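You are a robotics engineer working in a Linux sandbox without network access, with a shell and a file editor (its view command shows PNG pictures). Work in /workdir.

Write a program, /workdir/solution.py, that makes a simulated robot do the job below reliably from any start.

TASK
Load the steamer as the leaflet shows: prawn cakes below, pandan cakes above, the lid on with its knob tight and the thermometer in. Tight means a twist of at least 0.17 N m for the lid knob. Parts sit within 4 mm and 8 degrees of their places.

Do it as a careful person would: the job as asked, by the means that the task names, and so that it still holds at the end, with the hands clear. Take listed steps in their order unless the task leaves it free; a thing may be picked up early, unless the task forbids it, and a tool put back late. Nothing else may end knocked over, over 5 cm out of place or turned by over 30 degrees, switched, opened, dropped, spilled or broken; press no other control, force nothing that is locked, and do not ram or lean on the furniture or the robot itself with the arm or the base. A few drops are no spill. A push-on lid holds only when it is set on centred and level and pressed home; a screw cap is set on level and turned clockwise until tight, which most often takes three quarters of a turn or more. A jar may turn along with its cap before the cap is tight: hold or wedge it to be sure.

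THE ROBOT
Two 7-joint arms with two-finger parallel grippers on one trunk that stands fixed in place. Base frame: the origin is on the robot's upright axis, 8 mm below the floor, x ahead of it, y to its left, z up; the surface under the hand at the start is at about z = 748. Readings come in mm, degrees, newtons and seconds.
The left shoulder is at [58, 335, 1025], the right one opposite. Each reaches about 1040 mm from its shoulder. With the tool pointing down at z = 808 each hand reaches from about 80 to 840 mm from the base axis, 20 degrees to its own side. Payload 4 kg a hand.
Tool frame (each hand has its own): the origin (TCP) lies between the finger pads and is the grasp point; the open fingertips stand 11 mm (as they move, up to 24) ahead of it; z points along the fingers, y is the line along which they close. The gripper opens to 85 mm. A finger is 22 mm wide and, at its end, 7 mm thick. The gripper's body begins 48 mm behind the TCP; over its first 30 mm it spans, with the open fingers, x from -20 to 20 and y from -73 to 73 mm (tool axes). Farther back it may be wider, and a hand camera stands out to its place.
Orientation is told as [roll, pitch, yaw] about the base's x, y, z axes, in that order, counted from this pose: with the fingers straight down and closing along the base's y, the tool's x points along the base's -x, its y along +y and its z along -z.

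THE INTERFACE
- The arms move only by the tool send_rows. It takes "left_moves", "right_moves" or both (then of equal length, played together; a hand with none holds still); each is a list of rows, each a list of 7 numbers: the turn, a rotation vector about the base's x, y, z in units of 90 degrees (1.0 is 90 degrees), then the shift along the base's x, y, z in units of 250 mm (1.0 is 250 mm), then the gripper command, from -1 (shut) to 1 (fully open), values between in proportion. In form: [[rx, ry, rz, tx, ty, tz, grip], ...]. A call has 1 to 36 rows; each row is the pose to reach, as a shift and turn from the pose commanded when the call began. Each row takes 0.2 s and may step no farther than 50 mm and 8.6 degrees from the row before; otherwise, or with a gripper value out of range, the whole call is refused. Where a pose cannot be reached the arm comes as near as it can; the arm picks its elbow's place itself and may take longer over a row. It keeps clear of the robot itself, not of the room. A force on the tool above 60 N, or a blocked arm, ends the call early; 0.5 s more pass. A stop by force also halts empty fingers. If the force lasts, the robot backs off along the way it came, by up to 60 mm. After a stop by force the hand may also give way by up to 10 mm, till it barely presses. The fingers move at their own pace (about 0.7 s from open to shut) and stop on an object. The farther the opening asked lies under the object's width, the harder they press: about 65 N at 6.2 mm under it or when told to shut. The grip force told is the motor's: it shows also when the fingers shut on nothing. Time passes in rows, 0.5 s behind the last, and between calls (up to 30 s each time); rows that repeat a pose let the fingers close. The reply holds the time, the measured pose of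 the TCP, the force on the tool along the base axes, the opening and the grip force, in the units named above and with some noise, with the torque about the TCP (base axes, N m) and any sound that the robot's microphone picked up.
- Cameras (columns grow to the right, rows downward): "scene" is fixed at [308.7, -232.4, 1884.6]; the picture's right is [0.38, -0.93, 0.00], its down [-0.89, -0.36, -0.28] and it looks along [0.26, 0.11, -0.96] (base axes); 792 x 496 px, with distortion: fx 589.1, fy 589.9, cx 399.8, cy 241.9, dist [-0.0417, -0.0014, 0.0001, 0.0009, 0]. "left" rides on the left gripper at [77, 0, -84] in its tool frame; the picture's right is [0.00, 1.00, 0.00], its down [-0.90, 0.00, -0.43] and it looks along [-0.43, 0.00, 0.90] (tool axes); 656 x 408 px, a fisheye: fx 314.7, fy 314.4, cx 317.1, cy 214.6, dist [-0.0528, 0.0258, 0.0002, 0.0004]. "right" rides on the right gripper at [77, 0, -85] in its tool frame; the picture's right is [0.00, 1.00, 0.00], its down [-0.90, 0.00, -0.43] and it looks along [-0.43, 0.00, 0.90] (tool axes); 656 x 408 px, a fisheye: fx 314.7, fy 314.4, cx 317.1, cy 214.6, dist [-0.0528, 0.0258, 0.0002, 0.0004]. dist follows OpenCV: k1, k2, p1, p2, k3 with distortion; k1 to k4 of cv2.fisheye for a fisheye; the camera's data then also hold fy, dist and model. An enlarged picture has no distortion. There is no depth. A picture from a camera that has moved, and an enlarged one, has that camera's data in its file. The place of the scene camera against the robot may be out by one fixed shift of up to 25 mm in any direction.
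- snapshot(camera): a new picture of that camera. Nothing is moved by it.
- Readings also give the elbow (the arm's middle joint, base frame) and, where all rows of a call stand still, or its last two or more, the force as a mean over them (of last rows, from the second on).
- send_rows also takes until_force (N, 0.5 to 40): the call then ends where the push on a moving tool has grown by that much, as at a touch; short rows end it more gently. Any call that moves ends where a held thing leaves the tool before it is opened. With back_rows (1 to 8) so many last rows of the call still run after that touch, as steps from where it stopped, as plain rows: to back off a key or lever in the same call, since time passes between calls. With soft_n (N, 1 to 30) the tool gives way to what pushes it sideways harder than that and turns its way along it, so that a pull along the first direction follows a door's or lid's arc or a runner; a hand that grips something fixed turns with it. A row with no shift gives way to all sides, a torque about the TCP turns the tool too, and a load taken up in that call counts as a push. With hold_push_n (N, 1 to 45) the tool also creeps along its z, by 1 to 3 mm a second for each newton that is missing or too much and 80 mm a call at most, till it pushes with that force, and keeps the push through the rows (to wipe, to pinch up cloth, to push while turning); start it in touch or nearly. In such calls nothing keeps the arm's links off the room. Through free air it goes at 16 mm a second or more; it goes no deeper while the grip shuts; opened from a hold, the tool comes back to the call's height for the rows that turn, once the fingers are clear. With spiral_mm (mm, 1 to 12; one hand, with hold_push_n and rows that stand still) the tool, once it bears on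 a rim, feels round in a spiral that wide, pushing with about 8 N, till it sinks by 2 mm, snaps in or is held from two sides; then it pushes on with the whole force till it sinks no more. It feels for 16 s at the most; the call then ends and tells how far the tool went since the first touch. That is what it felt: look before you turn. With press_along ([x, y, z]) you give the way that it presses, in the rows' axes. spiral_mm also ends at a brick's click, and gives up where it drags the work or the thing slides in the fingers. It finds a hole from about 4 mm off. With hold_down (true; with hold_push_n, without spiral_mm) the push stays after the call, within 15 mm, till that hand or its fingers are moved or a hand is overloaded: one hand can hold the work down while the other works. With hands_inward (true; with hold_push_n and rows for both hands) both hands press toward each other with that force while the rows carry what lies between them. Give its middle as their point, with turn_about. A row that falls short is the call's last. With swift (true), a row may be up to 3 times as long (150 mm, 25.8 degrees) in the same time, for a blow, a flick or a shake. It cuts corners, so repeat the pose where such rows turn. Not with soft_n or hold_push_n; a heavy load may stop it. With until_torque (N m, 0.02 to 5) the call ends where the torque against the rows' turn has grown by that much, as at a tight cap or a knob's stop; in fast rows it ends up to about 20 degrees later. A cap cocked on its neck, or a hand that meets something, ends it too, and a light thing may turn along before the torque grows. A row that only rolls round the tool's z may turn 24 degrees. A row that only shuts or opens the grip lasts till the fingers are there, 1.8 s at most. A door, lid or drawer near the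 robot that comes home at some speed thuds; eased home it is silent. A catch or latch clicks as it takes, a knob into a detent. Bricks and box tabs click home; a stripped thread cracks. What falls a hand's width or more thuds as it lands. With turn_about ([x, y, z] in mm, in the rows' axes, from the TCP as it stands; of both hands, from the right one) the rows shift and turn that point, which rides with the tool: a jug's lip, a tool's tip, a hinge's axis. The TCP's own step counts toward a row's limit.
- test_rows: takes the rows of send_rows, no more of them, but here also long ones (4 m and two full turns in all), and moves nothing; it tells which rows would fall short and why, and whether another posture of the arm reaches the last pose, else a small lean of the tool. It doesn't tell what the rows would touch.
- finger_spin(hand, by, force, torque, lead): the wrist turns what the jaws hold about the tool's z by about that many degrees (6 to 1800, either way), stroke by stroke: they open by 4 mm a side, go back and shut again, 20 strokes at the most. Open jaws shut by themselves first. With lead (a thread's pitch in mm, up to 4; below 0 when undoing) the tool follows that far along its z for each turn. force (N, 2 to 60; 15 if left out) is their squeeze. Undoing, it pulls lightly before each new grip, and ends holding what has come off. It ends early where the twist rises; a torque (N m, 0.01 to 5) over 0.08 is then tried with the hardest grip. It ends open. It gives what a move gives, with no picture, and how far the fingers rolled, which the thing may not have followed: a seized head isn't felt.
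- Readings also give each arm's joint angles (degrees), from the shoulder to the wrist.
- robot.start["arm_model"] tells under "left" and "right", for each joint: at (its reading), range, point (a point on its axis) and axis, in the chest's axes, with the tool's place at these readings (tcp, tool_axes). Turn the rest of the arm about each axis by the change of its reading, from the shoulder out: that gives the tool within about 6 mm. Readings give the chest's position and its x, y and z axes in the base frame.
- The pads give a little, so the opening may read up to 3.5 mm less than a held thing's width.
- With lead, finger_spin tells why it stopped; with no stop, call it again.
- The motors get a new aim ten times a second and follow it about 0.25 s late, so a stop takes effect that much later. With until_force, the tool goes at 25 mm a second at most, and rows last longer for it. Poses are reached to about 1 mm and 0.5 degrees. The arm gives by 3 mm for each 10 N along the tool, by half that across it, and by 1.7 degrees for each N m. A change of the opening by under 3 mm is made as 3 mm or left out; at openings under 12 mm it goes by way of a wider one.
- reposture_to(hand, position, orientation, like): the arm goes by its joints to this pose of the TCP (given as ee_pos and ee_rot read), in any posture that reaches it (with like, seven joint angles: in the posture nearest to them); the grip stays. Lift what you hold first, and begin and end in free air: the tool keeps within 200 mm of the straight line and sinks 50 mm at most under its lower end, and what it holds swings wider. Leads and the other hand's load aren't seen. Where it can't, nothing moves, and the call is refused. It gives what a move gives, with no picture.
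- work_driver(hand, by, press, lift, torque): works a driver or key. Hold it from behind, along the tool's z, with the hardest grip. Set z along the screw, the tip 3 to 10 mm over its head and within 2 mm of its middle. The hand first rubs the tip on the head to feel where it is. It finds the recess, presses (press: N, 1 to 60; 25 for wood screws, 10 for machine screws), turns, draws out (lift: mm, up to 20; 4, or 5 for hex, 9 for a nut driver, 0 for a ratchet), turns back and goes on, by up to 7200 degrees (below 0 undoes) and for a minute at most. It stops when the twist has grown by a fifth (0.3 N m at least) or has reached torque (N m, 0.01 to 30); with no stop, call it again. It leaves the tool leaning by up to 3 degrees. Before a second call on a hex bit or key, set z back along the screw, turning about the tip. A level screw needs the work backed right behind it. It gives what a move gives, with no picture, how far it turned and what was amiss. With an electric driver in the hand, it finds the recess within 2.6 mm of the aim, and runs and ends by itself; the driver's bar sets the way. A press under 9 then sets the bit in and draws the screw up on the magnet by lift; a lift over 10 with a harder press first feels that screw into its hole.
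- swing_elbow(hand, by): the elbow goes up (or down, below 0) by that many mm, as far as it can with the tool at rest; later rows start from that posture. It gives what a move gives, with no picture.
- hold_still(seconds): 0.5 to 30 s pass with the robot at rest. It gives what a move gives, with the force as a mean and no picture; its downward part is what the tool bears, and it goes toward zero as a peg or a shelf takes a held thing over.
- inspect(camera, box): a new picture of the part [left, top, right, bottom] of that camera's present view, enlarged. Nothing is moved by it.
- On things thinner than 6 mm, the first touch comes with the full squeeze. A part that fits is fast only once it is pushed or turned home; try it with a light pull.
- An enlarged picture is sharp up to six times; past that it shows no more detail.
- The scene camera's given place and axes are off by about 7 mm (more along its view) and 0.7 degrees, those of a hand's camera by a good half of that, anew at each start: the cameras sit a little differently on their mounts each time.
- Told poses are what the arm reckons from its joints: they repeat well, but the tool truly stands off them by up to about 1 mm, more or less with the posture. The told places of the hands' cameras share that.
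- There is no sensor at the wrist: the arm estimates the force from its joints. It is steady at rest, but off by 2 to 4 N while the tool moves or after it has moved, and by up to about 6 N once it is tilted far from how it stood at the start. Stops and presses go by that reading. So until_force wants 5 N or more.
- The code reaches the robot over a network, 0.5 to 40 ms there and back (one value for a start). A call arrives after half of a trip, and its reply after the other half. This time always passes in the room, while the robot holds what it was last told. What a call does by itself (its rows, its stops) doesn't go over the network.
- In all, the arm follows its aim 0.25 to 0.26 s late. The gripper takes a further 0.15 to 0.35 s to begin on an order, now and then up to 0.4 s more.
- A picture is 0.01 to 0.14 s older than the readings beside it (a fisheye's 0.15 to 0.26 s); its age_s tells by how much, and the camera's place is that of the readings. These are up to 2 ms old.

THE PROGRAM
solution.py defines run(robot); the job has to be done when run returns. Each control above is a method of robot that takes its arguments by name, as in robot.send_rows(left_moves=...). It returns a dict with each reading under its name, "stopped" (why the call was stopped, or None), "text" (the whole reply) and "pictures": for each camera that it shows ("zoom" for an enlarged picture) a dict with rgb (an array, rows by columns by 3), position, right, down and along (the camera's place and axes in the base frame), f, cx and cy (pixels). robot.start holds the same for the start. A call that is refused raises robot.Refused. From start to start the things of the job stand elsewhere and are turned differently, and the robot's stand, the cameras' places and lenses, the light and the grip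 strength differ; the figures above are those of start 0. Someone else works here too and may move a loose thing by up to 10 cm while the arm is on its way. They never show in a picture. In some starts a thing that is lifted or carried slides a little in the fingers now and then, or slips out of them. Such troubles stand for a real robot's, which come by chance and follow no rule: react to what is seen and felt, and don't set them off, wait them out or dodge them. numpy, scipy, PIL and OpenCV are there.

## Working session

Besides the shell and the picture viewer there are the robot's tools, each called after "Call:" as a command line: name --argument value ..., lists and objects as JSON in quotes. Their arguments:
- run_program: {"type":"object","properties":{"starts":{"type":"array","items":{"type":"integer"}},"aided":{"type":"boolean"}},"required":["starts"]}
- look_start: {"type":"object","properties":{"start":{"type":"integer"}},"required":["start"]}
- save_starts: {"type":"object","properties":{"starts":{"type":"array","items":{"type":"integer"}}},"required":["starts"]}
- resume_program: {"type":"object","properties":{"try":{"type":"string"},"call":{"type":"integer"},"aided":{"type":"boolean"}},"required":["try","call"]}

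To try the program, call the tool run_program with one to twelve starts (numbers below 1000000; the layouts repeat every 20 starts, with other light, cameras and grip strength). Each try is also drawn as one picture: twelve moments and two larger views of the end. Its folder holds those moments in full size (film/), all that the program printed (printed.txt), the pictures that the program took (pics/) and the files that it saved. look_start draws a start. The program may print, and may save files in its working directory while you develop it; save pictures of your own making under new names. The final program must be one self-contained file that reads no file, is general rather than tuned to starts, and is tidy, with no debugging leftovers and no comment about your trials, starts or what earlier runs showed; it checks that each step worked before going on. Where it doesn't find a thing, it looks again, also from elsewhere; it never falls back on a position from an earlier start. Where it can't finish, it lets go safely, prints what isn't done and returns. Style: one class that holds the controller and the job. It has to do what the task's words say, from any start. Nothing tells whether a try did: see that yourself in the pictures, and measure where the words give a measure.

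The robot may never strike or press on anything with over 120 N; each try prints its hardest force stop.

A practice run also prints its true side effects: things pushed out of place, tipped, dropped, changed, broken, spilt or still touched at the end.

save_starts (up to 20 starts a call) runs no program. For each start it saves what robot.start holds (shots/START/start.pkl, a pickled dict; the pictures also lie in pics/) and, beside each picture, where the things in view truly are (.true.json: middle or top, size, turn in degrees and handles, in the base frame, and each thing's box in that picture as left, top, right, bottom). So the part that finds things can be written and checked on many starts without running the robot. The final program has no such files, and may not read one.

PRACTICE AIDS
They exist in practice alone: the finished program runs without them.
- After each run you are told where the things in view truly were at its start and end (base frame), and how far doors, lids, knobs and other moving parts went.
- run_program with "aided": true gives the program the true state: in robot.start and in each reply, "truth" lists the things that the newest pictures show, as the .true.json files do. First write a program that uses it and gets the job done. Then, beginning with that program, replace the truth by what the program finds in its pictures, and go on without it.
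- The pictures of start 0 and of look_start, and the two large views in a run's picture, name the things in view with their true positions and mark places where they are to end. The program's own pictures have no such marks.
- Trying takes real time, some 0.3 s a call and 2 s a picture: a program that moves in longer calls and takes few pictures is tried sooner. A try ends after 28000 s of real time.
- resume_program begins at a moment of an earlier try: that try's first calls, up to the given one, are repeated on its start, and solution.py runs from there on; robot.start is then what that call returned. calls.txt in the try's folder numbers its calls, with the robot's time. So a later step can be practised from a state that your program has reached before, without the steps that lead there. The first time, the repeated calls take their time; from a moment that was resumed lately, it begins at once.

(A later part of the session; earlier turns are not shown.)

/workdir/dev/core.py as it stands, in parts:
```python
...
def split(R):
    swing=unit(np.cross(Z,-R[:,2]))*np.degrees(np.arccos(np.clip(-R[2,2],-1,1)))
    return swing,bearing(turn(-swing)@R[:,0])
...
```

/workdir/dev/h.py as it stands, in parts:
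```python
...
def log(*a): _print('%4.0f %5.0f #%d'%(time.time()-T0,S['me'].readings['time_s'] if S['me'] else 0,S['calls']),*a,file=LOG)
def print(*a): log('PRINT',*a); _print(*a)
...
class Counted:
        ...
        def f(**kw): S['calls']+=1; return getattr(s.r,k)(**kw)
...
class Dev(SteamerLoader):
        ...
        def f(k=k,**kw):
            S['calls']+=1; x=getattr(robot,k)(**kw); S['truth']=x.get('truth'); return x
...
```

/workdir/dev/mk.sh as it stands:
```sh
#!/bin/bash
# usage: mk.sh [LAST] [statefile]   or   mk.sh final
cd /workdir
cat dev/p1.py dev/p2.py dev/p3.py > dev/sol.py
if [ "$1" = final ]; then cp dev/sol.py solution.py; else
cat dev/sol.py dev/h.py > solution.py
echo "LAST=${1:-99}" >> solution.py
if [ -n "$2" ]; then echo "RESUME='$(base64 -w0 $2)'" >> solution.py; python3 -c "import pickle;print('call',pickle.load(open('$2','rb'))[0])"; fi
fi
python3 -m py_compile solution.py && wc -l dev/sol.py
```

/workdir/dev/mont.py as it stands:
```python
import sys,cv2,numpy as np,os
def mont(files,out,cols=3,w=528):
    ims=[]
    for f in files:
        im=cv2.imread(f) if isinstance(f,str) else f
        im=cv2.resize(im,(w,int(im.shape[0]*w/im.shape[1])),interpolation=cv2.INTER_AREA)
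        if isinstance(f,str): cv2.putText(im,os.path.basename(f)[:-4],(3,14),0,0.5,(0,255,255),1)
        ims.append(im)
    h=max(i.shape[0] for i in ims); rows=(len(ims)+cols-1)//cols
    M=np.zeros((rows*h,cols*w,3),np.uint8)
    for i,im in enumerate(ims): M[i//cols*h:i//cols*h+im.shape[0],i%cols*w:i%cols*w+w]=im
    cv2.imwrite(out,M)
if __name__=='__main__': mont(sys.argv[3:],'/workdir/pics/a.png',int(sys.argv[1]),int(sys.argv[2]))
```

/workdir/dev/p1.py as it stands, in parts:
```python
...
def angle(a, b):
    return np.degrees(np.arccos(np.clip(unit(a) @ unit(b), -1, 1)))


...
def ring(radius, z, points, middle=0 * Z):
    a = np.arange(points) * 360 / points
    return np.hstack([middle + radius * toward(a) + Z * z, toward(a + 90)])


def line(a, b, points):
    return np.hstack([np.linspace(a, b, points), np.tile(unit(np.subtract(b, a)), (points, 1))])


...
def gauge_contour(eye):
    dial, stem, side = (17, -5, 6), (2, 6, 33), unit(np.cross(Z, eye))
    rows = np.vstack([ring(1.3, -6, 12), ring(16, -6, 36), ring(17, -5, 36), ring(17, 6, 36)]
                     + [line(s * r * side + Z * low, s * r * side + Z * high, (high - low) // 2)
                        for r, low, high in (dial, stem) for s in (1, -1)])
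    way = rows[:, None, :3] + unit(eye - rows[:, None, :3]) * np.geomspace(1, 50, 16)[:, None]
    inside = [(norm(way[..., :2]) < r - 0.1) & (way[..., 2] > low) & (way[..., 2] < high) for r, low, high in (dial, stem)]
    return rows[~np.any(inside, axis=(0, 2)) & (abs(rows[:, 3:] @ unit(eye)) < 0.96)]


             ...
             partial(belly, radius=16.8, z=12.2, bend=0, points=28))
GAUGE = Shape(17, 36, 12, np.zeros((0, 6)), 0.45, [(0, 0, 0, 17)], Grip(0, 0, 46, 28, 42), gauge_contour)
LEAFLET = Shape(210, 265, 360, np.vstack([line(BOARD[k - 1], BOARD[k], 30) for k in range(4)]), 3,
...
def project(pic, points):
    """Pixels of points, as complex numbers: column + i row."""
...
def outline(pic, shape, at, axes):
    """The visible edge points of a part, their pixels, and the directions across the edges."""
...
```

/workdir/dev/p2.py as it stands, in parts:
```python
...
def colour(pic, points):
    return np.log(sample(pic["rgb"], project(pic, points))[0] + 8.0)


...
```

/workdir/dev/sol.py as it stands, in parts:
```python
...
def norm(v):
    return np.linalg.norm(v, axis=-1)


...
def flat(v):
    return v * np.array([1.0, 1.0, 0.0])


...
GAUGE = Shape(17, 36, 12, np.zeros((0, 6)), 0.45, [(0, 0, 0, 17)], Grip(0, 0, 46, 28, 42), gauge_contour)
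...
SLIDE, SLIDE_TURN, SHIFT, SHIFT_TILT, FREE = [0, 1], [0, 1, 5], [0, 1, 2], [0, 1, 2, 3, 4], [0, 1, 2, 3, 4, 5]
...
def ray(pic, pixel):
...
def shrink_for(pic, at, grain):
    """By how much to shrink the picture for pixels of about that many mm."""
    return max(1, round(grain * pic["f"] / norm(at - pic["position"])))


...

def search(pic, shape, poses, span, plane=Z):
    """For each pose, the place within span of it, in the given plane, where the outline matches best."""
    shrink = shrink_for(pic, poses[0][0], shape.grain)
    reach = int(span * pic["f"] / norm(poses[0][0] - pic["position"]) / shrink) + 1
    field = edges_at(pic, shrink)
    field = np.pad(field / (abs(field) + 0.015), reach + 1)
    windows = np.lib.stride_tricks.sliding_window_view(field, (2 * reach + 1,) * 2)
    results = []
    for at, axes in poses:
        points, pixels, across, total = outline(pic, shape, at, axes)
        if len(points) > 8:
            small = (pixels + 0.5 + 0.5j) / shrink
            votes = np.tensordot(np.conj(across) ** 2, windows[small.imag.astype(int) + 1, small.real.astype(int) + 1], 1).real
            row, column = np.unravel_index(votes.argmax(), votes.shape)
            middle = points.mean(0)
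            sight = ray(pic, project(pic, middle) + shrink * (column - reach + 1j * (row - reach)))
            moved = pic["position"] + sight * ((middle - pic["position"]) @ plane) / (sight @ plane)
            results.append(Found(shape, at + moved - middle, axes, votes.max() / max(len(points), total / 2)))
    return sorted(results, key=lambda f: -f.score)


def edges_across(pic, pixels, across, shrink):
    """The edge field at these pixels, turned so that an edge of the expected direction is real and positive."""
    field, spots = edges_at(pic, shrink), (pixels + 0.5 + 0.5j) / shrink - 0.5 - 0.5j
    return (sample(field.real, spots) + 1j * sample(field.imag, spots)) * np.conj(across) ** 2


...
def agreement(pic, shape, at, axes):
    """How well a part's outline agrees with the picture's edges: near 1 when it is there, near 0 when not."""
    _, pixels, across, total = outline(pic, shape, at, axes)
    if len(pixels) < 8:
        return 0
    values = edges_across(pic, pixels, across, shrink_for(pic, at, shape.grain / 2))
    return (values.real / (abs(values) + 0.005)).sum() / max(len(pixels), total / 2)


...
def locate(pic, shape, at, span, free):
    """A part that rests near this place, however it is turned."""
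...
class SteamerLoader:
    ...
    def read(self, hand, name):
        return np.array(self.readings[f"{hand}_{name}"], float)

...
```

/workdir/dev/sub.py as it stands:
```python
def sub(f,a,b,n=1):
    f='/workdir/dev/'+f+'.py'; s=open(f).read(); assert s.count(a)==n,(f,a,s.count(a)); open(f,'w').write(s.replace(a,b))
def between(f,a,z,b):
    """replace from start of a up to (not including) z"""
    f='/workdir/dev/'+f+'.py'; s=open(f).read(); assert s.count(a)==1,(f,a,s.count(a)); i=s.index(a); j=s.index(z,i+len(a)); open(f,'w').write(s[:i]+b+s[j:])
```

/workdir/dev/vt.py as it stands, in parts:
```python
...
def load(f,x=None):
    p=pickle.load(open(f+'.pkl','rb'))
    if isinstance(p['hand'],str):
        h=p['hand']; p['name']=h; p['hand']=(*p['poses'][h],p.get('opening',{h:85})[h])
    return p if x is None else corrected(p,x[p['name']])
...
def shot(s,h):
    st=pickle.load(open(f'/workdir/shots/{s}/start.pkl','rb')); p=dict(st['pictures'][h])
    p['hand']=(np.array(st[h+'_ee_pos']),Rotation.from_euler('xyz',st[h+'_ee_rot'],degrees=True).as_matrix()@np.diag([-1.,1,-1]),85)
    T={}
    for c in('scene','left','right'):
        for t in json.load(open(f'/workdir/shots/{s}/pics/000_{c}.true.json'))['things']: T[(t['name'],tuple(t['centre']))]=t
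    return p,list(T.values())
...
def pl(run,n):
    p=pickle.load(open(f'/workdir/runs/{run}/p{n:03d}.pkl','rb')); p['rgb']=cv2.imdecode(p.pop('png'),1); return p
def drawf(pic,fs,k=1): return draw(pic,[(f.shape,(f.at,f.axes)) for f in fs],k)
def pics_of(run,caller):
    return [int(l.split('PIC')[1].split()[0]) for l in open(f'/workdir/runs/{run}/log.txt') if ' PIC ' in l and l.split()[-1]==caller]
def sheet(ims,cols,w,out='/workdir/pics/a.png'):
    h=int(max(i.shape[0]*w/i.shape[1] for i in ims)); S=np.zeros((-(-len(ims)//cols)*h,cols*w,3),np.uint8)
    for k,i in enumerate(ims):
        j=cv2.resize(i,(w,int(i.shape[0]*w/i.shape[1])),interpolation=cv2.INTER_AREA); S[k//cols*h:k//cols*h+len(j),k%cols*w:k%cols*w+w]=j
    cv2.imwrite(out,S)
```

View /workdir/pics/a.png

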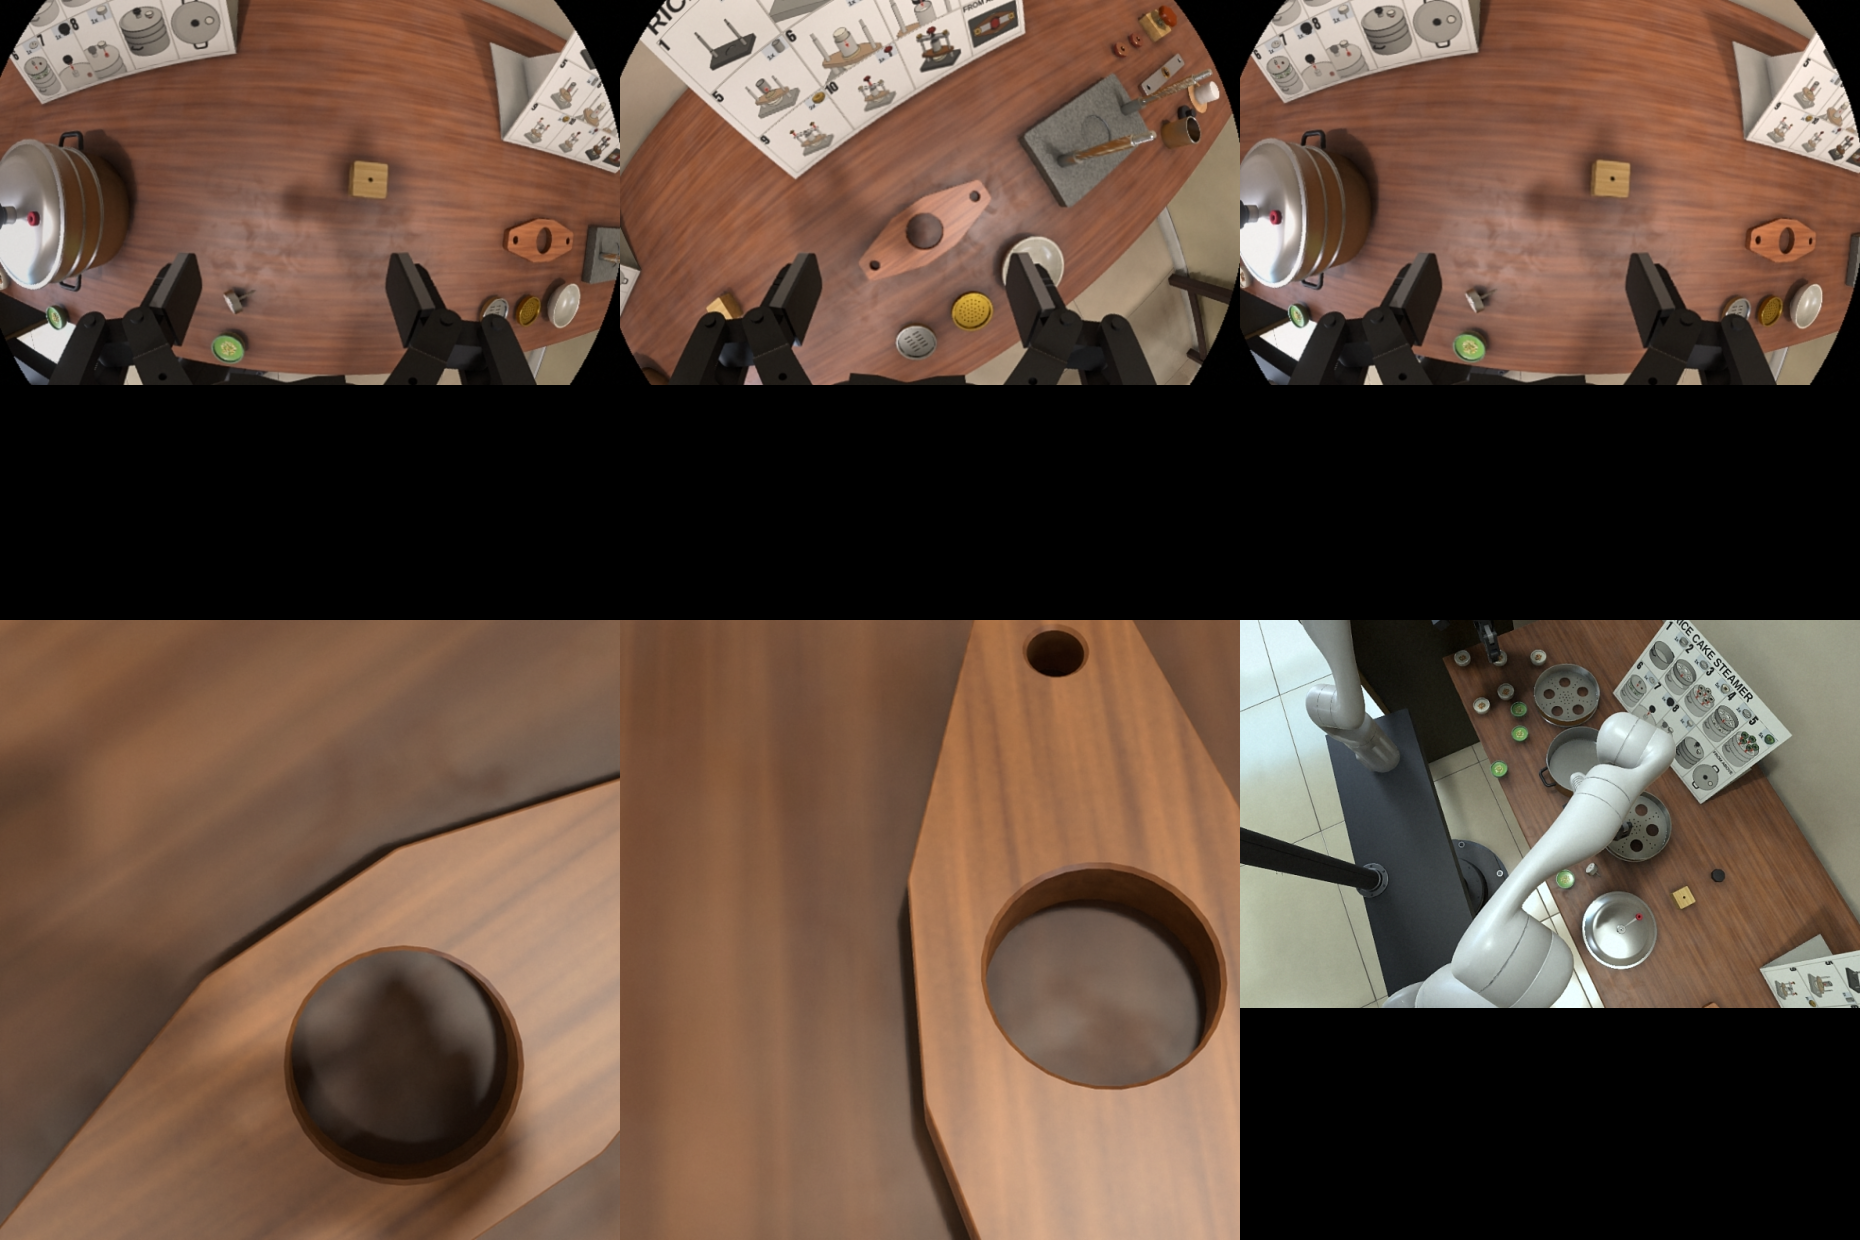

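```bash
cd /workdir/dev; cat > u6.py <<'E'
from vt import *
job=('steamer pot','steamer tier','steamer lid','lid knob','thermometer','prawn cake','pandan cake')
for s in range(20):
    p,T=shot(s,'right')
    g=lambda n:[t for t in T if t['name']==n]
    o=sorted([t for t in T if t['name'] not in job and 'leaflet' not in t['name'] and t['name']!='thermometer rest' and t['centre'][1]<0],key=lambda t:-t['centre'][1])
    tall=[t for t in o if t['foot_top_z'][1]-t['foot_top_z'][0]>45]
    print(s,*[(n.split()[-1][:4],[tuple(t['centre'][:2]) for t in g(n)]) for n in('steamer pot','steamer lid','lid knob','thermometer')],[(t['name'],*t['centre'][:2],t['foot_top_z'][1]-t['foot_top_z'][0]) for t in o[:1]+tall[:1]])
E
python3 u6.py | tr -d "[]'" 
```

```text
0 (pot, (639.0, -21.0)) (lid, (522.0, -504.0)) (knob, (748.0, -431.0)) (ther, (791.0, -480.0)) (pandan rice cake, 453.0, -232.0, 26.0)
1 (pot, (549.0, -92.0)) (lid, (468.0, -559.0)) (knob, (741.0, -448.0)) (ther, (652.0, -676.0)) (pandan rice cake, 375.0, -288.0, 26.0)
2 (pot, (514.0, -71.0)) (lid, (455.0, -437.0)) (knob, (580.0, -576.0)) (ther, (724.0, -459.0)) (pandan rice cake, 343.0, -233.0, 26.0)
3 (pot, (469.0, -3.0)) (lid, (380.0, -391.0)) (knob, (713.0, -335.0)) (ther, (365.0, -572.0)) (pandan rice cake, 336.0, -176.0, 26.0)
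4 (pot, (565.0, -29.0)) (lid, (485.0, -501.0)) (knob, (643.0, -396.0)) (ther, (496.0, -205.0)) (pandan rice cake, 384.0, -138.0, 26.0)
5 (pot, (575.0, 46.0)) (lid, (520.0, -346.0)) (knob, (894.0, -292.0)) (ther, (475.0, -214.0)) (pandan rice cake, 395.0, -107.0, 26.0)
6 (pot, (515.0, 9.0)) (lid, (436.0, -511.0)) (knob, (392.0, -187.0)) (ther, (692.0, -412.0)) (pandan rice cake, 391.0, -259.0, 26.0)
7 (pot, (551.0, -3.0)) (lid, (473.0, -402.0)) (knob, (808.0, -356.0)) (ther, (687.0, -421.0)) (pandan rice cake, 471.0, -148.0, 26.0)
8 (pot, (526.0, -107.0)) (lid, (455.0, -579.0)) (knob, (372.0, -373.0)) (ther, (624.0, -499.0)) (pandan rice cake, 346.0, -148.0, 26.0)
9 (pot, (606.0, -67.0)) (lid, (520.0, -466.0)) (knob, (779.0, -549.0)) (ther, (862.0, -385.0)) (pandan rice cake, 547.0, -276.0, 26.0)
10 (pot, (433.0, 2.0)) (lid, (463.0, -508.0)) (knob, (715.0, -496.0)) (ther, (767.0, -341.0)) (pandan rice cake, 366.0, -152.0, 26.0)
11 (pot, (498.0, 5.0)) (lid, (409.0, -453.0)) (knob, (566.0, -490.0)) (ther, (778.0, -275.0)) (pandan rice cake, 352.0, -154.0, 26.0)
12 (pot, (584.0, -51.0)) (lid, (488.0, -477.0)) (knob, (634.0, -410.0)) (ther, (799.0, -486.0)) (pandan rice cake, 390.0, -32.0, 26.0)
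13 (pot, (540.0, 28.0)) (lid, (492.0, -401.0)) (knob, (675.0, -326.0)) (ther, (834.0, -376.0)) (pandan rice cake, 449.0, -135.0, 26.0)
14 (pot, (575.0, 102.0)) (lid, (506.0, -341.0)) (knob, (801.0, -309.0)) (ther, (503.0, -186.0)) (pandan rice cake, 453.0, -81.0, 26.0)
15 (pot, (573.0, -40.0)) (lid, (547.0, -467.0)) (knob, (773.0, -410.0)) (ther, (872.0, -392.0)) (pandan rice cake, 519.0, -192.0, 26.0)
16 (pot, (596.0, 47.0)) (lid, (530.0, -445.0)) (knob, (764.0, -483.0)) (ther, (844.0, -365.0)) (pandan rice cake, 527.0, -115.0, 26.0)
17 (pot, (563.0, -46.0)) (lid, (490.0, -453.0)) (knob, (753.0, -395.0)) (ther, (669.0, -547.0)) (pandan rice cake, 435.0, -199.0, 26.0)
18 (pot, (456.0, -116.0)) (lid, (354.0, -462.0)) (knob, (647.0, -515.0)) (ther, (486.0, -644.0)) (prawn rice cake, 281.0, -94.0, 26.0)
19 (pot, (528.0, -111.0)) (lid, (484.0, -491.0)) (knob, (716.0, -503.0)) (ther, (599.0, -664.0)) (pandan rice cake, 495.0, -278.0, 26.0)
```

```bash
cd /workdir/dev; cat > u6.py <<'E'
from vt import *
job=('steamer pot','steamer tier','steamer lid','lid knob','thermometer','prawn rice cake','pandan rice cake','thermometer rest')
seen={}
for d in sorted(glob.glob('/workdir/runs/0*_start*')):
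    s=int(d.split('start')[1])%20
    if s in seen or not os.path.exists(d+'/log.txt'): continue
    run=d.split('/')[-1]; T={}
    try:
      for n in pics_of(run,'sweep')[:10]:
        for t in pickle.load(open(f'{d}/p{n:03d}.pkl','rb'))['truth']: T[t['name'],tuple(t['centre'])]=t
    except Exception as e: continue
    if not T: continue
    seen[s]=1
    o=sorted([t for t in T.values() if t['name'] not in job and t['centre'][1]<-300],key=lambda t:-t['centre'][1])
    print(s,[(t['name'],*map(int,t['centre'][:2]),int(t['foot_top_z'][1]-t['foot_top_z'][0])) for t in o[:7]])
E
python3 u6.py | tr -d "[]'," 
```

```text
0 
1 
14 
4 
2 
3 
13 
17 
18 
5 
9 
12 
```

```bash
cd /workdir/dev; cat > ed.py <<'E'
from sub import *
sub('p1','''    values = edges_across(pic, pixels, across, shrink_for(pic, at, shape.grain / 2))
    return (values.real / (abs(values) + 0.005)).sum() / max(len(pixels), total / 2)
''','''    values = edges_across(pic, pixels, across, shrink_for(pic, at, shape.grain / 2))[0]
    return (values.real / (abs(values) + 0.005)) @ shares(across, total)
''')
sub('p1','''def search(pic, shape, poses, span, plane=Z):''','''def shares(across, total):
    """How much each visible outline point counts: all directions alike, so that wood grain matches nothing."""
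    weights = 1.01 - (across ** 2 * np.conj(across ** 2).mean()).real
    return weights / weights.sum() * min(1, 2 * len(across) / total)


def search(pic, shape, poses, span, plane=Z):''')
sub('p1','''            votes = np.tensordot(np.conj(across) ** 2, windows[small.imag.astype(int) + 1, small.real.astype(int) + 1], 1).real
''','''            patches = windows[small.imag.astype(int) + 1, small.real.astype(int) + 1]
            votes = np.tensordot(np.conj(across) ** 2 * shares(across, total), patches, 1).real
''')
sub('p1','votes.max() / max(len(points), total / 2)','votes.max()')
E
cp sol.py solold.py; python3 ed.py; ./mk.sh; cat > u6.py <<'E'
from vt import *
import solold
from multiprocessing import Pool
def one(a):
    run,n=a; p=pl(run,n); T=[t for t in p['truth'] if t['name']=='thermometer']
    mid=p['position']+ray(p,complex(p['rgb'].shape[1]/2,p['rgb'].shape[0]/2))*230
    if abs(mid[2]-p['table']-18)>25: return
    at=flat(mid)+Z*p['table']; f=locate(p,GAUGE,at,25,FREE); g=solold.locate(p,solold.GAUGE,at,25,solold.FREE)
    e=norm(f.at+15*f.axes[:,2]-T[0]['centre']) if T else 999
    return run,n,round(e,1),round(f.score,2),round(g.score,2)
L=[]
for d in sorted(glob.glob('/workdir/runs/02[34]_start*')):
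    run=d.split('/')[-1]; ls=open(d+'/log.txt').read().split('\n')
    L+=[(run,int(a.split('PIC')[1].split()[0])) for a,b in zip(ls,ls[1:]) if ' PIC ' in a and 'locate look_closely thermo' in b][:5]
t=time.time(); R=[r for r in Pool(2).map(one,L) if r]; print(time.time()-t)
print('true',[(float(r[2]),float(r[3]),float(r[4])) for r in R if r[2]<25]); print('false',[(float(r[3]),float(r[4])) for r in R if r[2]>=25])
E
OMP_NUM_THREADS=1 python3 u6.py
```

```text
1217 dev/sol.py
31.33887267112732
true [(0.4, 0.95, 0.95), (0.8, 0.73, 0.75), (1.5, 0.96, 0.96), (1.3, 0.57, 0.54), (0.4, 0.78, 0.79), (0.9, 0.53, 0.71), (0.7, 0.73, 0.74), (1.5, 0.66, 0.68), (0.8, 0.58, 0.72), (2.0, 0.71, 0.72), (1.5, 0.55, 0.73), (1.7, 0.65, 0.68), (1.5, 0.66, 0.68), (1.2, 0.93, 0.93), (1.7, 0.59, 0.57), (1.6, 0.79, 0.8), (1.6, 0.78, 0.78), (1.6, 0.81, 0.8), (1.1, 0.81, 0.8), (1.1, 0.79, 0.8), (1.0, 0.69, 0.66), (0.7, 0.79, 0.8), (0.7, 0.73, 0.74), (0.7, 0.56, 0.72), (1.5, 0.7, 0.71), (2.1, 0.68, 0.72)]
false [(0.2, 0.23), (0.31, 0.37), (0.17, 0.17), (0.35, 0.44), (0.36, 0.45), (0.34, 0.43), (0.38, 0.56), (0.4, 0.51), (0.19, 0.23), (0.37, 0.44), (0.32, 0.41), (0.39, 0.45), (0.18, 0.18), (0.2, 0.21), (0.23, 0.28), (0.38, 0.43), (0.21, 0.24), (0.4, 0.52), (0.44, 0.33), (0.3, 0.43), (0.38, 0.54), (0.33, 0.44), (0.47, 0.57), (0.42, 0.52), (0.39, 0.49), (0.43, 0.54), (0.37, 0.44), (0.42, 0.29), (0.42, 0.44)]
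```

```bash
cd /workdir/dev; cat > u6.py <<'E'
from vt import *
from multiprocessing import Pool
def one(a):
    run,n=a; p=pl(run,n); T=[t for t in p['truth'] if t['name']=='thermometer']
    mid=p['position']+ray(p,complex(p['rgb'].shape[1]/2,p['rgb'].shape[0]/2))*230
    if abs(mid[2]-p['table']-18)>25: return
    at=flat(mid)+Z*p['table']; f=locate(p,GAUGE,at,25,FREE)
    e=norm(f.at+15*f.axes[:,2]-T[0]['centre']) if T else 999
    _,px,ac,tot=outline(p,GAUGE,f.at,f.axes); v=edges_across(p,px,ac,shrink_for(p,f.at,.45))[0]
    sc=[(v.real/(abs(v)+k))@shares(ac,tot) for k in(.005,.03,.1)]
    body=f.at+np.vstack([ring(r,z,12)[:,:3] for r in(6,13) for z in(-3,0,3)]); c=np.median(colour(p,body)@[1,0,-1]); bg=np.median(colour(p,f.at+ring(45,-10,40)[:,:3])@[1,0,-1])
    u=project(p,f.at+8*f.axes[:,2]); r=int(36*p['f']/230); im=cv2.getRectSubPix(drawf(p,[f]),(2*r,2*r),(u.real,u.imag))
    return e,f.score,*sc,c,bg,im
L=[]
for d in sorted(glob.glob('/workdir/runs/02[34]_start*')):
    run=d.split('/')[-1]; ls=open(d+'/log.txt').read().split('\n')
    L+=[(run,int(a.split('PIC')[1].split()[0])) for a,b in zip(ls,ls[1:]) if ' PIC ' in a and 'locate look_closely thermo' in b][:5]
R=[r for r in Pool(2).map(one,L) if r]
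T=sorted([r for r in R if r[0]<25],key=lambda r:r[1]); F=sorted([r for r in R if r[0]>=25],key=lambda r:-r[1])
print(np.array([r[1:-1] for r in T]).T);print(np.array([r[1:-1] for r in F[:20]]).T)
sheet([r[-1] for r in T[:6]+F[:6]],6,300)
E
OMP_NUM_THREADS=1 python3 u6.py
```

```text
[[0.53 0.55 0.56 0.57 0.58 0.59 0.65 0.66 0.66 0.68 0.69 0.7  0.71 0.73 0.73 0.73 0.78 0.78 0.79 0.79 0.79 0.81 0.81 0.93 0.95 0.96]
 [0.72 0.68 0.65 0.68 0.66 0.69 0.77 0.64 0.76 0.77 0.8  0.78 0.79 0.71 0.78 0.73 0.84 0.78 0.76 0.82 0.8  0.84 0.82 0.92 0.93 0.93]
 [0.64 0.55 0.55 0.59 0.52 0.62 0.63 0.52 0.6  0.63 0.67 0.64 0.64 0.59 0.64 0.61 0.76 0.65 0.59 0.76 0.66 0.77 0.67 0.83 0.86 0.83]
 [0.53 0.42 0.41 0.47 0.36 0.52 0.47 0.38 0.45 0.49 0.52 0.49 0.49 0.48 0.47 0.5  0.64 0.5  0.44 0.65 0.49 0.65 0.48 0.68 0.71 0.67]
 [0.34 0.36 0.26 0.38 0.27 0.4  0.38 0.17 0.36 0.38 0.39 0.38 0.38 0.2  0.21 0.19 0.37 0.43 0.33 0.34 0.43 0.35 0.5  0.34 0.33 0.16]
 [0.67 0.65 0.6  0.69 0.6  0.62 0.67 0.56 0.67 0.63 0.38 0.63 0.65 0.56 0.54 0.55 0.62 0.52 0.38 0.63 0.56 0.63 0.47 0.58 0.6  0.51]]
[[0.47 0.44 0.43 0.42 0.42 0.42 0.4  0.4  0.39 0.39 0.38 0.38 0.38 0.37 0.37 0.36 0.35 0.34 0.33 0.32]
 [0.53 0.45 0.46 0.44 0.46 0.44 0.49 0.42 0.47 0.42 0.47 0.43 0.34 0.5  0.47 0.52 0.45 0.46 0.46 0.42]
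 [0.43 0.36 0.43 0.35 0.42 0.41 0.47 0.33 0.45 0.37 0.38 0.37 0.31 0.4  0.39 0.39 0.37 0.36 0.34 0.36]
 [0.36 0.27 0.38 0.26 0.36 0.36 0.42 0.24 0.41 0.31 0.27 0.32 0.25 0.33 0.33 0.3  0.28 0.27 0.27 0.29]
 [0.48 0.48 0.45 0.49 0.45 0.46 0.09 0.13 0.08 0.07 0.14 0.65 0.3  0.46 0.38 0.38 0.6  0.51 0.38 0.65]
 [0.52 0.54 0.46 0.56 0.47 0.53 0.13 0.57 0.45 0.47 0.15 0.46 0.37 0.53 0.45 0.43 0.56 0.48 0.41 0.57]]
```

View /workdir/pics/a.png

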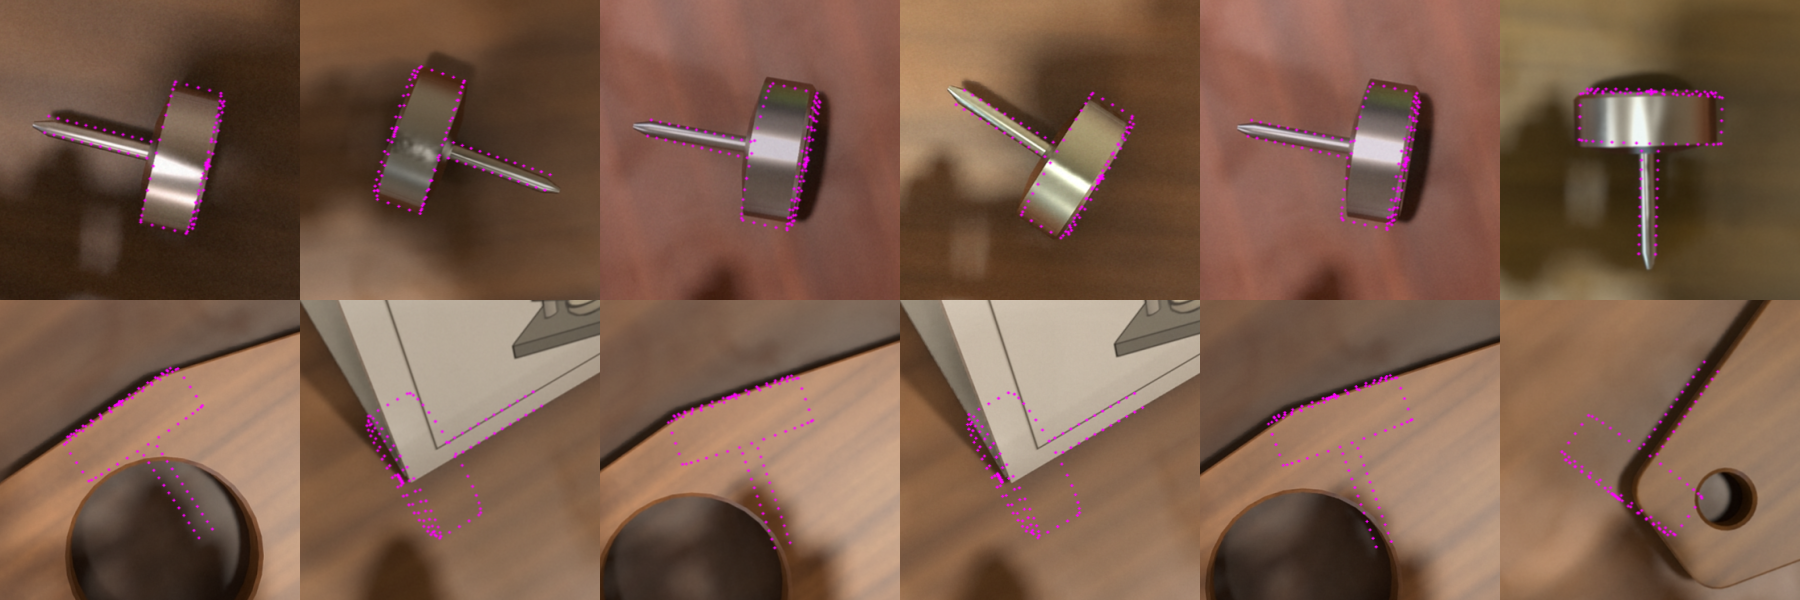

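```bash
cd /workdir/dev; cat > ed.py <<'E'
from sub import *
sub('p1','''    rows = np.vstack([ring(1.3, -6, 12), ring(16, -6, 36), ring(17, -5, 36), ring(17, 6, 36)]
                     + [line(s * r * side + Z * low, s * r * side + Z * high, (high - low) // 2)
                        for r, low, high in (dial, stem) for s in (1, -1)])
''','''    face = [ring(1.3, -6, 12), ring(16, -6, 36)] if angle(eye, -Z) < 70 else []
    flanks = [line(s * r * side + Z * low, s * r * side + Z * high, (high - low) // 2)
              for r, low, high in (dial, stem) for s in (1, -1)]
    rows = np.vstack([ring(17, -5, 36), ring(17, 6, 36), *face, *flanks])
''')
sub('p1','np.zeros((0, 6)), 0.45,','np.zeros((0, 6)), 0.7,')
E
python3 ed.py; ./mk.sh; OMP_NUM_THREADS=1 python3 u6.py | sed -n '1,3p;7,9p'
```

```text
1218 dev/sol.py
[[0.58 0.63 0.63 0.67 0.68 0.68 0.69 0.71 0.71 0.72 0.73 0.74 0.74 0.75 0.76 0.76 0.77 0.77 0.77 0.78 0.78 0.78 0.8  0.92 0.93 0.93]
 [0.58 0.63 0.63 0.67 0.68 0.68 0.69 0.71 0.71 0.72 0.73 0.74 0.74 0.75 0.76 0.76 0.77 0.77 0.77 0.78 0.78 0.78 0.8  0.92 0.93 0.93]
 [0.53 0.57 0.5  0.52 0.56 0.56 0.57 0.58 0.59 0.6  0.61 0.61 0.61 0.59 0.7  0.69 0.63 0.64 0.71 0.64 0.72 0.65 0.66 0.83 0.83 0.86]
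[[0.57 0.5  0.49 0.46 0.45 0.44 0.44 0.44 0.44 0.44 0.43 0.42 0.42 0.42 0.4  0.39 0.39 0.39 0.37 0.37]
 [0.57 0.5  0.49 0.46 0.45 0.44 0.44 0.44 0.44 0.44 0.43 0.42 0.42 0.42 0.4  0.39 0.39 0.39 0.37 0.37]
 [0.4  0.34 0.34 0.41 0.39 0.27 0.35 0.36 0.35 0.35 0.34 0.35 0.3  0.37 0.35 0.33 0.29 0.28 0.29 0.32]
```

```bash
cd /workdir; grep -c "out of reach" runs/02[0-4]_start*/log.txt | grep -v ":0"; grep -h "out of reach" runs/02[0-4]_start*/log.txt | awk '{print $4,$5}' | sort | uniq -c; grep -h -B3 -A2 "passed its limit" runs/024_start9/log.txt | grep -v TRUTH | cut -c1-330 | head -12
```

```text
runs/020_start0/log.txt:5
runs/020_start1/log.txt:3
runs/022_start14/log.txt:1
runs/023_start0/log.txt:2
runs/023_start13/log.txt:8
runs/023_start9/log.txt:12
runs/024_start0/log.txt:66
      1 l move<let_go
      1 l move<release
      1 l move<seat
      1 l move<set_opening
     14 r move<grasp
      1 r move<let_go
      4 r move<release
      1 r move<straighten_lid
     54 r play<move
     12 r play<travel
      2 r travel<grasp
      2 r travel<look_down
      1 r travel<park
      2 r travel<set_down
 441   357 #220 l play<move [598.  -68.5 960.5] h14 l25 e [-0.3 -0.3  0.8] 0.4 F [-0.2  0.8  1.3] M-0.05 o 34.6 65.2 j [ 58  45  24  63   4  60 -57]  
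 446   358 #222 l play<round_knob [599.  -66.4 960.9] h-3 l25 e [-4.7 -5.5  2.2] 90.2 F [ 0.2  1.  -1.3] M-0.16 o 34.6 64.9 j [ 53  40  18  71   5  50 -41] stopped in row 6 (left hand): the force on the tool passed its limit at 60 N (the readings are from after the   GIVE [-0.7  0.5] 0.4 S600
 449   361 #224 r play<move [ 615.1 -134.6  933. ] h-80 l55 e [-0.3  0.5  0.2] 0.9 F [ 0.5 -1.7  3.1] M0.01 o 17.5 0.4 j [ -1  53   8  70 -58  86 -53]  
```

```bash
cd /workdir; grep "round_knob.*stopped" runs/02[0-4]_start*/log.txt | sed -E 's/ +/ /g; s/log.txt: [0-9]+ [0-9]+//; s/the readings are from after the//; s/the force on the tool//' | cut -c6-260; grep -n -E "^ *22[0-3]\b" runs/024_start9/calls.txt | cut -c1-400; grep "out of reach" runs/022_start14/log.txt runs/023_start0/log.txt runs/020_start0/log.txt | sed -E 's/ +/ /g' | cut -c1-330
```

```text
023_start0/ #195 l round_knob<stroke [633.1 -18.1 968.2] h-29 l25 e [-4.7 -3. 0.6] 57.5 F [1.5 0. 0.1] M-0.19 o 34.3 63.1 j [33 36 2 76 1 44 -4] stopped in row 12 (left hand):  passed its limit at 60 N ( GIVE [-0.6 -0.4] -0.6 S600
023_start0/ #268 l round_knob<turn_by [633.9 -18.4 966.7] h-28 l26 e [ 0.4 -0.7 0.5] 0.8 F [-1.1 -0.1 -3.1] M-0.04 o 34.3 64.4 j [32 36 0 77 3 42 -6] stopped in row 1 (left hand):  passed its limit at 60 N ( GIVE [-4.1 1.5] 0.9 S1442
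023_start0/ #268 TRACE ['persist', 'tighten', 'stroke', 'turn_by', 'round_knob', 'play', 'play'] stopped in row 1 (left hand):  passed its limit at 60 N ( stop); the commanded pose is now the measured one
023_start0/ #270 TRACE ['persist', 'tighten', 'stroke', 'turn_by', 'round_knob', 'play', 'play'] stopped in row 1 (left hand):  passed its limit at 60 N ( stop); the commanded pose is now the measured one
024_start0/ #294 l play<round_knob [636.5 -15.5 970.5] h-51 l25 e [-3.1 -0.9 3.2] 33.0 F [-1.6 3.6 3.8] M-0.11 o 34.8 64.5 j [ 19 38 -13 72 -3 47 25] stopped in row 17 (left hand):  passed its limit at 60 N ( GIVE [ 2.4 -2.4] 1.4 S1000
024_start9/ #222 l play<round_knob [599. -66.4 960.9] h-3 l25 e [-4.7 -5.5 2.2] 90.2 F [ 0.2 1. -1.3] M-0.16 o 34.6 64.9 j [ 53 40 18 71 5 50 -41] stopped in row 6 (left hand):  passed its limit at 60 N ( GIVE [-0.7 0.5] 0.4 S600
220:220 356.7 s send_rows
221:221 356.7 s snapshot
222:222 358.4 s send_rows
223:223 358.4 s snapshot
runs/022_start14/log.txt: 467 359 #241 l move<set_opening [582.1 104.1 947.3] h-51 l1 e [ 6.1 -0.4 0.2] 2.6 F [0. 0.1 1.6] M-0.06 o 48.6 0.2 j [29 39 11 69 -7 72 33] ["left hand out of reach, approached as far as the arm can: row 1 (row 1: the arm can't take that pose from this posture; short by 0.0 mm and 3.0 degrees)"]
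runs/023_start0/log.txt:1103 690 #358 r travel<set_down [ 543.1 -428.3 1025.4] h88 l116 e [ 18.2 76.2 242.7] 61.2 F [-0.5 -1.1 1.6] M-0.15 o 32.8 35.4 j [ 22 66 -1 103 -91 -118 175] ['right hand out of reach, approached as far as the arm can: row 22 (row 22: joint 6, 7 at its end (1 is at the shoulder); short by 13.0 mm and 5.0 
runs/023_start0/log.txt:1105 692 #360 r travel<set_down [ 540.4 -434.6 1025.6] h91 l105 e [ 22.6 85.1 238.5] 198.3 F [0. 0.2 2.1] M-0.12 o 32.8 35.2 j [ 22 57 -5 110 -91 -110 175] ['right hand out of reach, approached as far as the arm can: row 4 (row 4: joint 7 at its end (1 is at the shoulder); short by 2.0 mm and 5.0 degrees)
runs/020_start0/log.txt:1872 921 #554 r move<straighten_lid [644.6 -19.2 967.4] h168 l6 e [1.5 0.7 2. ] 29.4 F [-1.8 -2.6 4.7] M-0.03 o 34.8 65.0 j [ 29 69 96 3 -98 116 141] ['right hand out of reach, approached as far as the arm can: row 18 (row 18: joint 4, 6 at its end (1 is at the shoulder); short by 2.0 mm and 3.0 degrees)'
runs/020_start0/log.txt:1881 924 #556 r move<release [642.6 -19.5 985.5] h168 l5 e [ -2. -0.3 -17.9] 1.4 F [ 0.2 0.5 -0.8] M0.09 o 48.0 0.1 j [ 29 68 95 2 -97 117 140] ['right hand out of reach, approached as far as the arm can: row 3 (row 3: joint 4, 6 at its end (1 is at the shoulder); short by 14.0 mm and 2.0 degrees)', 'stop
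runs/020_start0/log.txt:1948 949 #565 r move<release [641.5 -22. 965.5] h151 l11 e [ -1.3 -0.5 -35.8] 1.0 F [0.5 0. 0.9] M-0.07 o 48.4 0.0 j [ 25 69 67 2 -76 117 124] ['right hand out of reach, approached as far as the arm can: row 1 (row 1: joint 4, 6 at its end (1 is at the shoulder); short by 11.0 mm and 1.0 degrees)', 'stops
runs/020_start0/log.txt:2016 974 #574 r move<release [641.6 -22.7 965.3] h150 l12 e [ -1.1 -0.7 -35.5] 0.7 F [ 0.2 -0.1 0.5] M0.10 o 48.4 0.0 j [ 25 69 66 2 -76 117 123] ['right hand out of reach, approached as far as the arm can: row 1 (row 1: joint 4, 6 at its end (1 is at the shoulder); short by 12.0 mm and 1.0 degrees)', 'st
runs/020_start0/log.txt:2075 998 #583 r move<release [641.6 -22.3 964.8] h150 l12 e [ -1.2 -0.4 -36.4] 0.1 F [-0.1 -0.3 -0.3] M0.11 o 48.4 0.0 j [ 25 69 65 2 -74 116 123] ['right hand out of reach, approached as far as the arm can: row 1 (row 1: joint 4, 6 at its end (1 is at the shoulder); short by 12.0 mm and 0.0 degrees)', 's
```

```bash
cd /workdir; ls runs/024_start9 | grep -v "^p[0-9]" ; cat runs/024_start9/printed.txt | tail -5 | cut -c1-300; grep -E "TRUTH|stopped" runs/024_start9/log.txt | sed -E 's/ +/ /g' | cut -d' ' -f4- | awk '{k=$3$4$5$6$8$9$10$11$13$14$15$16$18$19$20$21; if(k!=p)print substr($0,1,130); p=k}' | head -50
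```

```text
calls.txt
film
film.png
log.txt
pics
printed.txt
solution.py
state0.pkl
state1.pkl
state10.pkl
state11.pkl
state2.pkl
state3.pkl
state4.pkl
state5.pkl
state6.pkl
state7.pkl
state8.pkl
state9.pkl
Setback: the knob is not where it was
The steamer is loaded.
#79 r play<move [ 609.9 -161.4 892.5] h0 l0 e [ 0.7 -0.1 3.4] 0.3 F [-0.4 0.8 1.1] M0.12 o 4.6 61.7 j [ 8 45 -18 71 13 67 -26] sto
#152 TRUTH 606 -67 777 -85 | 607 -68 830 -83 | 605 -67 868 -83 | 604 -67 909 -85 | 604 -67 939 67 S0 r 85 look_down
#173 TRUTH 606 -67 777 -85 | 607 -68 830 -83 | 606 -67 868 -83 | 604 -67 909 -85 | 604 -67 939 67 S0 l 0 set_opening
#175 TRUTH 606 -67 777 -85 | 604 -68 830 -85 | 603 -68 868 -90 | 605 -68 909 -87 | 605 -68 938 -33 S0 l 0 stroke
#177 TRUTH 606 -67 777 -85 | 604 -68 830 -85 | 603 -68 868 -89 | 605 -68 909 -87 | 605 -68 938 -33 S100 l 44 set_opening
#183 TRUTH 606 -67 777 -85 | 604 -68 830 -85 | 603 -69 868 -89 | 604 -67 909 -86 | 604 -67 938 -133 S100 l 0 stroke
#185 TRUTH 606 -67 777 -85 | 604 -68 830 -85 | 603 -68 868 -89 | 604 -67 909 -86 | 604 -67 938 -133 S200 l 44 set_opening
#189 TRUTH 606 -67 777 -85 | 604 -68 830 -85 | 603 -69 868 -89 | 604 -68 909 -86 | 604 -68 938 -133 S200 l 0 set_opening
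#191 TRUTH 606 -67 777 -85 | 604 -68 830 -85 | 604 -68 868 -90 | 604 -66 909 -87 | 604 -66 938 127 S200 l 0 stroke
#193 TRUTH 606 -67 777 -85 | 604 -68 830 -85 | 604 -68 868 -90 | 605 -67 909 -87 | 605 -67 938 127 S300 l 44 set_opening
#197 TRUTH 606 -67 777 -85 | 604 -68 830 -85 | 604 -69 868 -90 | 605 -67 909 -87 | 605 -67 938 127 S300 l 0 set_opening
#199 TRUTH 606 -67 777 -85 | 606 -67 830 -83 | 605 -68 868 -83 | 604 -68 909 -87 | 604 -68 937 26 S300 l 0 stroke
#205 TRUTH 606 -67 777 -85 | 606 -67 830 -83 | 606 -67 868 -83 | 604 -67 909 -87 | 604 -67 937 26 S400 l 0 set_opening
#207 TRUTH 606 -67 777 -85 | 606 -67 830 -83 | 604 -67 868 -82 | 604 -67 909 -86 | 604 -67 937 -74 S400 l 0 stroke
#209 TRUTH 606 -67 777 -85 | 606 -67 830 -83 | 606 -67 868 -82 | 606 -67 909 -86 | 606 -67 937 -74 S500 l 44 set_opening
#213 TRUTH 606 -67 777 -85 | 606 -67 830 -83 | 606 -67 868 -82 | 606 -67 909 -87 | 606 -67 937 -74 S500 l 0 set_opening
#215 TRUTH 606 -67 777 -85 | 606 -67 830 -83 | 606 -69 868 -82 | 605 -69 909 -87 | 605 -69 937 -174 S500 l 0 stroke
#217 TRUTH 606 -67 777 -85 | 606 -67 830 -83 | 606 -69 868 -82 | 604 -69 909 -87 | 604 -69 937 -174 S600 l 44 set_opening
#219 TRUTH 606 -67 777 -85 | 606 -67 830 -83 | 606 -69 868 -82 | 605 -69 909 -87 | 605 -69 937 -174 S600 l 44 tighten
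#221 TRUTH 606 -67 777 -85 | 606 -67 830 -83 | 605 -68 868 -82 | 604 -67 909 -87 | 604 -67 937 -174 S600 l 0 set_opening
#222 l play<round_knob [599. -66.4 960.9] h-3 l25 e [-4.7 -5.5 2.2] 90.2 F [ 0.2 1. -1.3] M-0.16 o 34.6 64.9 j [ 53 40 18 71 5 50 
#223 TRUTH 606 -67 777 -85 | 606 -68 830 -83 | 606 -68 868 -85 | 606 -67 910 -86 | 606 -67 938 170 S600 l 0 stroke
#225 TRUTH 606 -67 777 -85 | 606 -68 830 -83 | 606 -68 868 -85 | 606 -67 911 -83 | 606 -67 939 170 S616 r 18 stroke
#227 TRUTH 606 -67 777 -85 | 606 -68 830 -83 | 605 -68 868 -84 | 605 -67 909 -82 | 605 -67 937 167 S616 l 0 turn_by
#229 TRUTH 606 -67 777 -85 | 606 -68 830 -83 | 605 -68 868 -84 | 605 -67 910 -82 | 605 -67 938 163 S620 l 0 turn_by
#231 TRUTH 606 -67 777 -85 | 606 -68 830 -83 | 605 -68 868 -84 | 604 -67 910 -82 | 604 -67 938 159 S623 l 0 turn_by
#233 TRUTH 606 -67 777 -85 | 606 -68 830 -83 | 605 -68 868 -84 | 605 -67 909 -83 | 605 -67 938 156 S627 l 0 turn_by
#235 TRUTH 606 -67 777 -85 | 606 -68 830 -83 | 605 -68 868 -84 | 605 -67 910 -83 | 605 -67 938 152 S630 l 0 turn_by
#237 TRUTH 606 -67 777 -85 | 606 -68 830 -83 | 605 -68 868 -84 | 605 -67 909 -83 | 605 -67 938 149 S634 l 0 turn_by
#239 TRUTH 606 -67 777 -85 | 606 -68 830 -83 | 605 -68 868 -84 | 605 -67 910 -83 | 605 -67 938 145 S637 l 0 turn_by
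#241 TRUTH 606 -67 777 -85 | 606 -68 830 -83 | 605 -68 868 -84 | 606 -67 910 -83 | 605 -67 938 142 S641 l 0 turn_by
#243 TRUTH 606 -67 777 -85 | 606 -68 830 -83 | 605 -68 868 -84 | 604 -67 910 -82 | 604 -67 938 138 S644 l 0 turn_by
#245 TRUTH 606 -67 777 -85 | 606 -68 830 -83 | 605 -68 868 -84 | 605 -67 910 -82 | 605 -67 938 135 S648 l 0 turn_by
#247 TRUTH 606 -67 777 -85 | 606 -68 830 -83 | 605 -68 868 -84 | 605 -67 910 -83 | 605 -68 938 131 S651 l 0 turn_by
#249 TRUTH 606 -67 777 -85 | 606 -68 830 -83 | 605 -68 868 -84 | 605 -67 910 -82 | 604 -68 938 128 S655 l 0 turn_by
#251 TRUTH 606 -67 777 -85 | 606 -68 830 -83 | 605 -68 868 -84 | 606 -67 910 -83 | 605 -67 938 125 S658 l 0 turn_by
#255 TRUTH 606 -67 777 -85 | 606 -68 830 -83 | 605 -68 868 -84 | 605 -67 909 -82 | 604 -67 938 118 S665 l 0 turn_by
#257 TRUTH 606 -67 777 -85 | 606 -68 830 -83 | 605 -68 868 -84 | 605 -68 910 -82 | 605 -68 938 114 S669 l 0 turn_by
#259 TRUTH 606 -67 777 -85 | 606 -68 830 -83 | 605 -68 868 -84 | 605 -67 910 -83 | 605 -67 938 110 S672 l 0 turn_by
#261 TRUTH 606 -67 777 -85 | 606 -68 830 -83 | 605 -68 868 -84 | 605 -67 910 -82 | 605 -68 938 107 S676 l 0 turn_by
#263 TRUTH 606 -67 777 -85 | 606 -68 830 -83 | 605 -68 868 -84 | 605 -66 910 -82 | 605 -66 938 103 S679 l 0 turn_by
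#265 TRUTH 606 -67 777 -85 | 606 -68 830 -83 | 605 -68 868 -84 | 605 -68 910 -82 | 604 -68 938 100 S683 l 0 turn_by
#267 TRUTH 606 -67 777 -85 | 606 -68 830 -83 | 605 -68 868 -84 | 605 -68 909 -82 | 605 -68 937 96 S687 l 0 turn_by
#269 TRUTH 606 -67 777 -85 | 606 -68 830 -83 | 605 -68 868 -84 | 605 -67 910 -82 | 604 -67 938 93 S690 l 0 turn_by
#271 TRUTH 606 -67 777 -85 | 606 -68 830 -83 | 605 -68 868 -84 | 604 -67 910 -82 | 604 -67 937 89 S694 l 0 turn_by
#273 TRUTH 606 -67 777 -85 | 606 -68 830 -83 | 605 -68 868 -84 | 605 -68 909 -82 | 605 -68 937 86 S697 l 0 turn_by
#275 TRUTH 606 -67 777 -85 | 606 -68 830 -83 | 605 -68 868 -84 | 604 -67 909 -82 | 604 -67 937 86 S701 l 44 set_opening
#277 TRUTH 606 -67 777 -85 | 606 -68 830 -83 | 605 -68 868 -84 | 605 -67 909 -82 | 605 -67 937 86 S701 l 44 tighten
#279 TRUTH 606 -67 777 -85 | 606 -68 830 -83 | 605 -67 868 -84 | 604 -67 909 -82 | 604 -67 937 86 S701 l 0 set_opening
#281 TRUTH 605 -67 777 -85 | 606 -67 830 -81 | 605 -67 868 -74 | 605 -67 909 -82 | 605 -67 936 -14 S701 l 0 stroke
```

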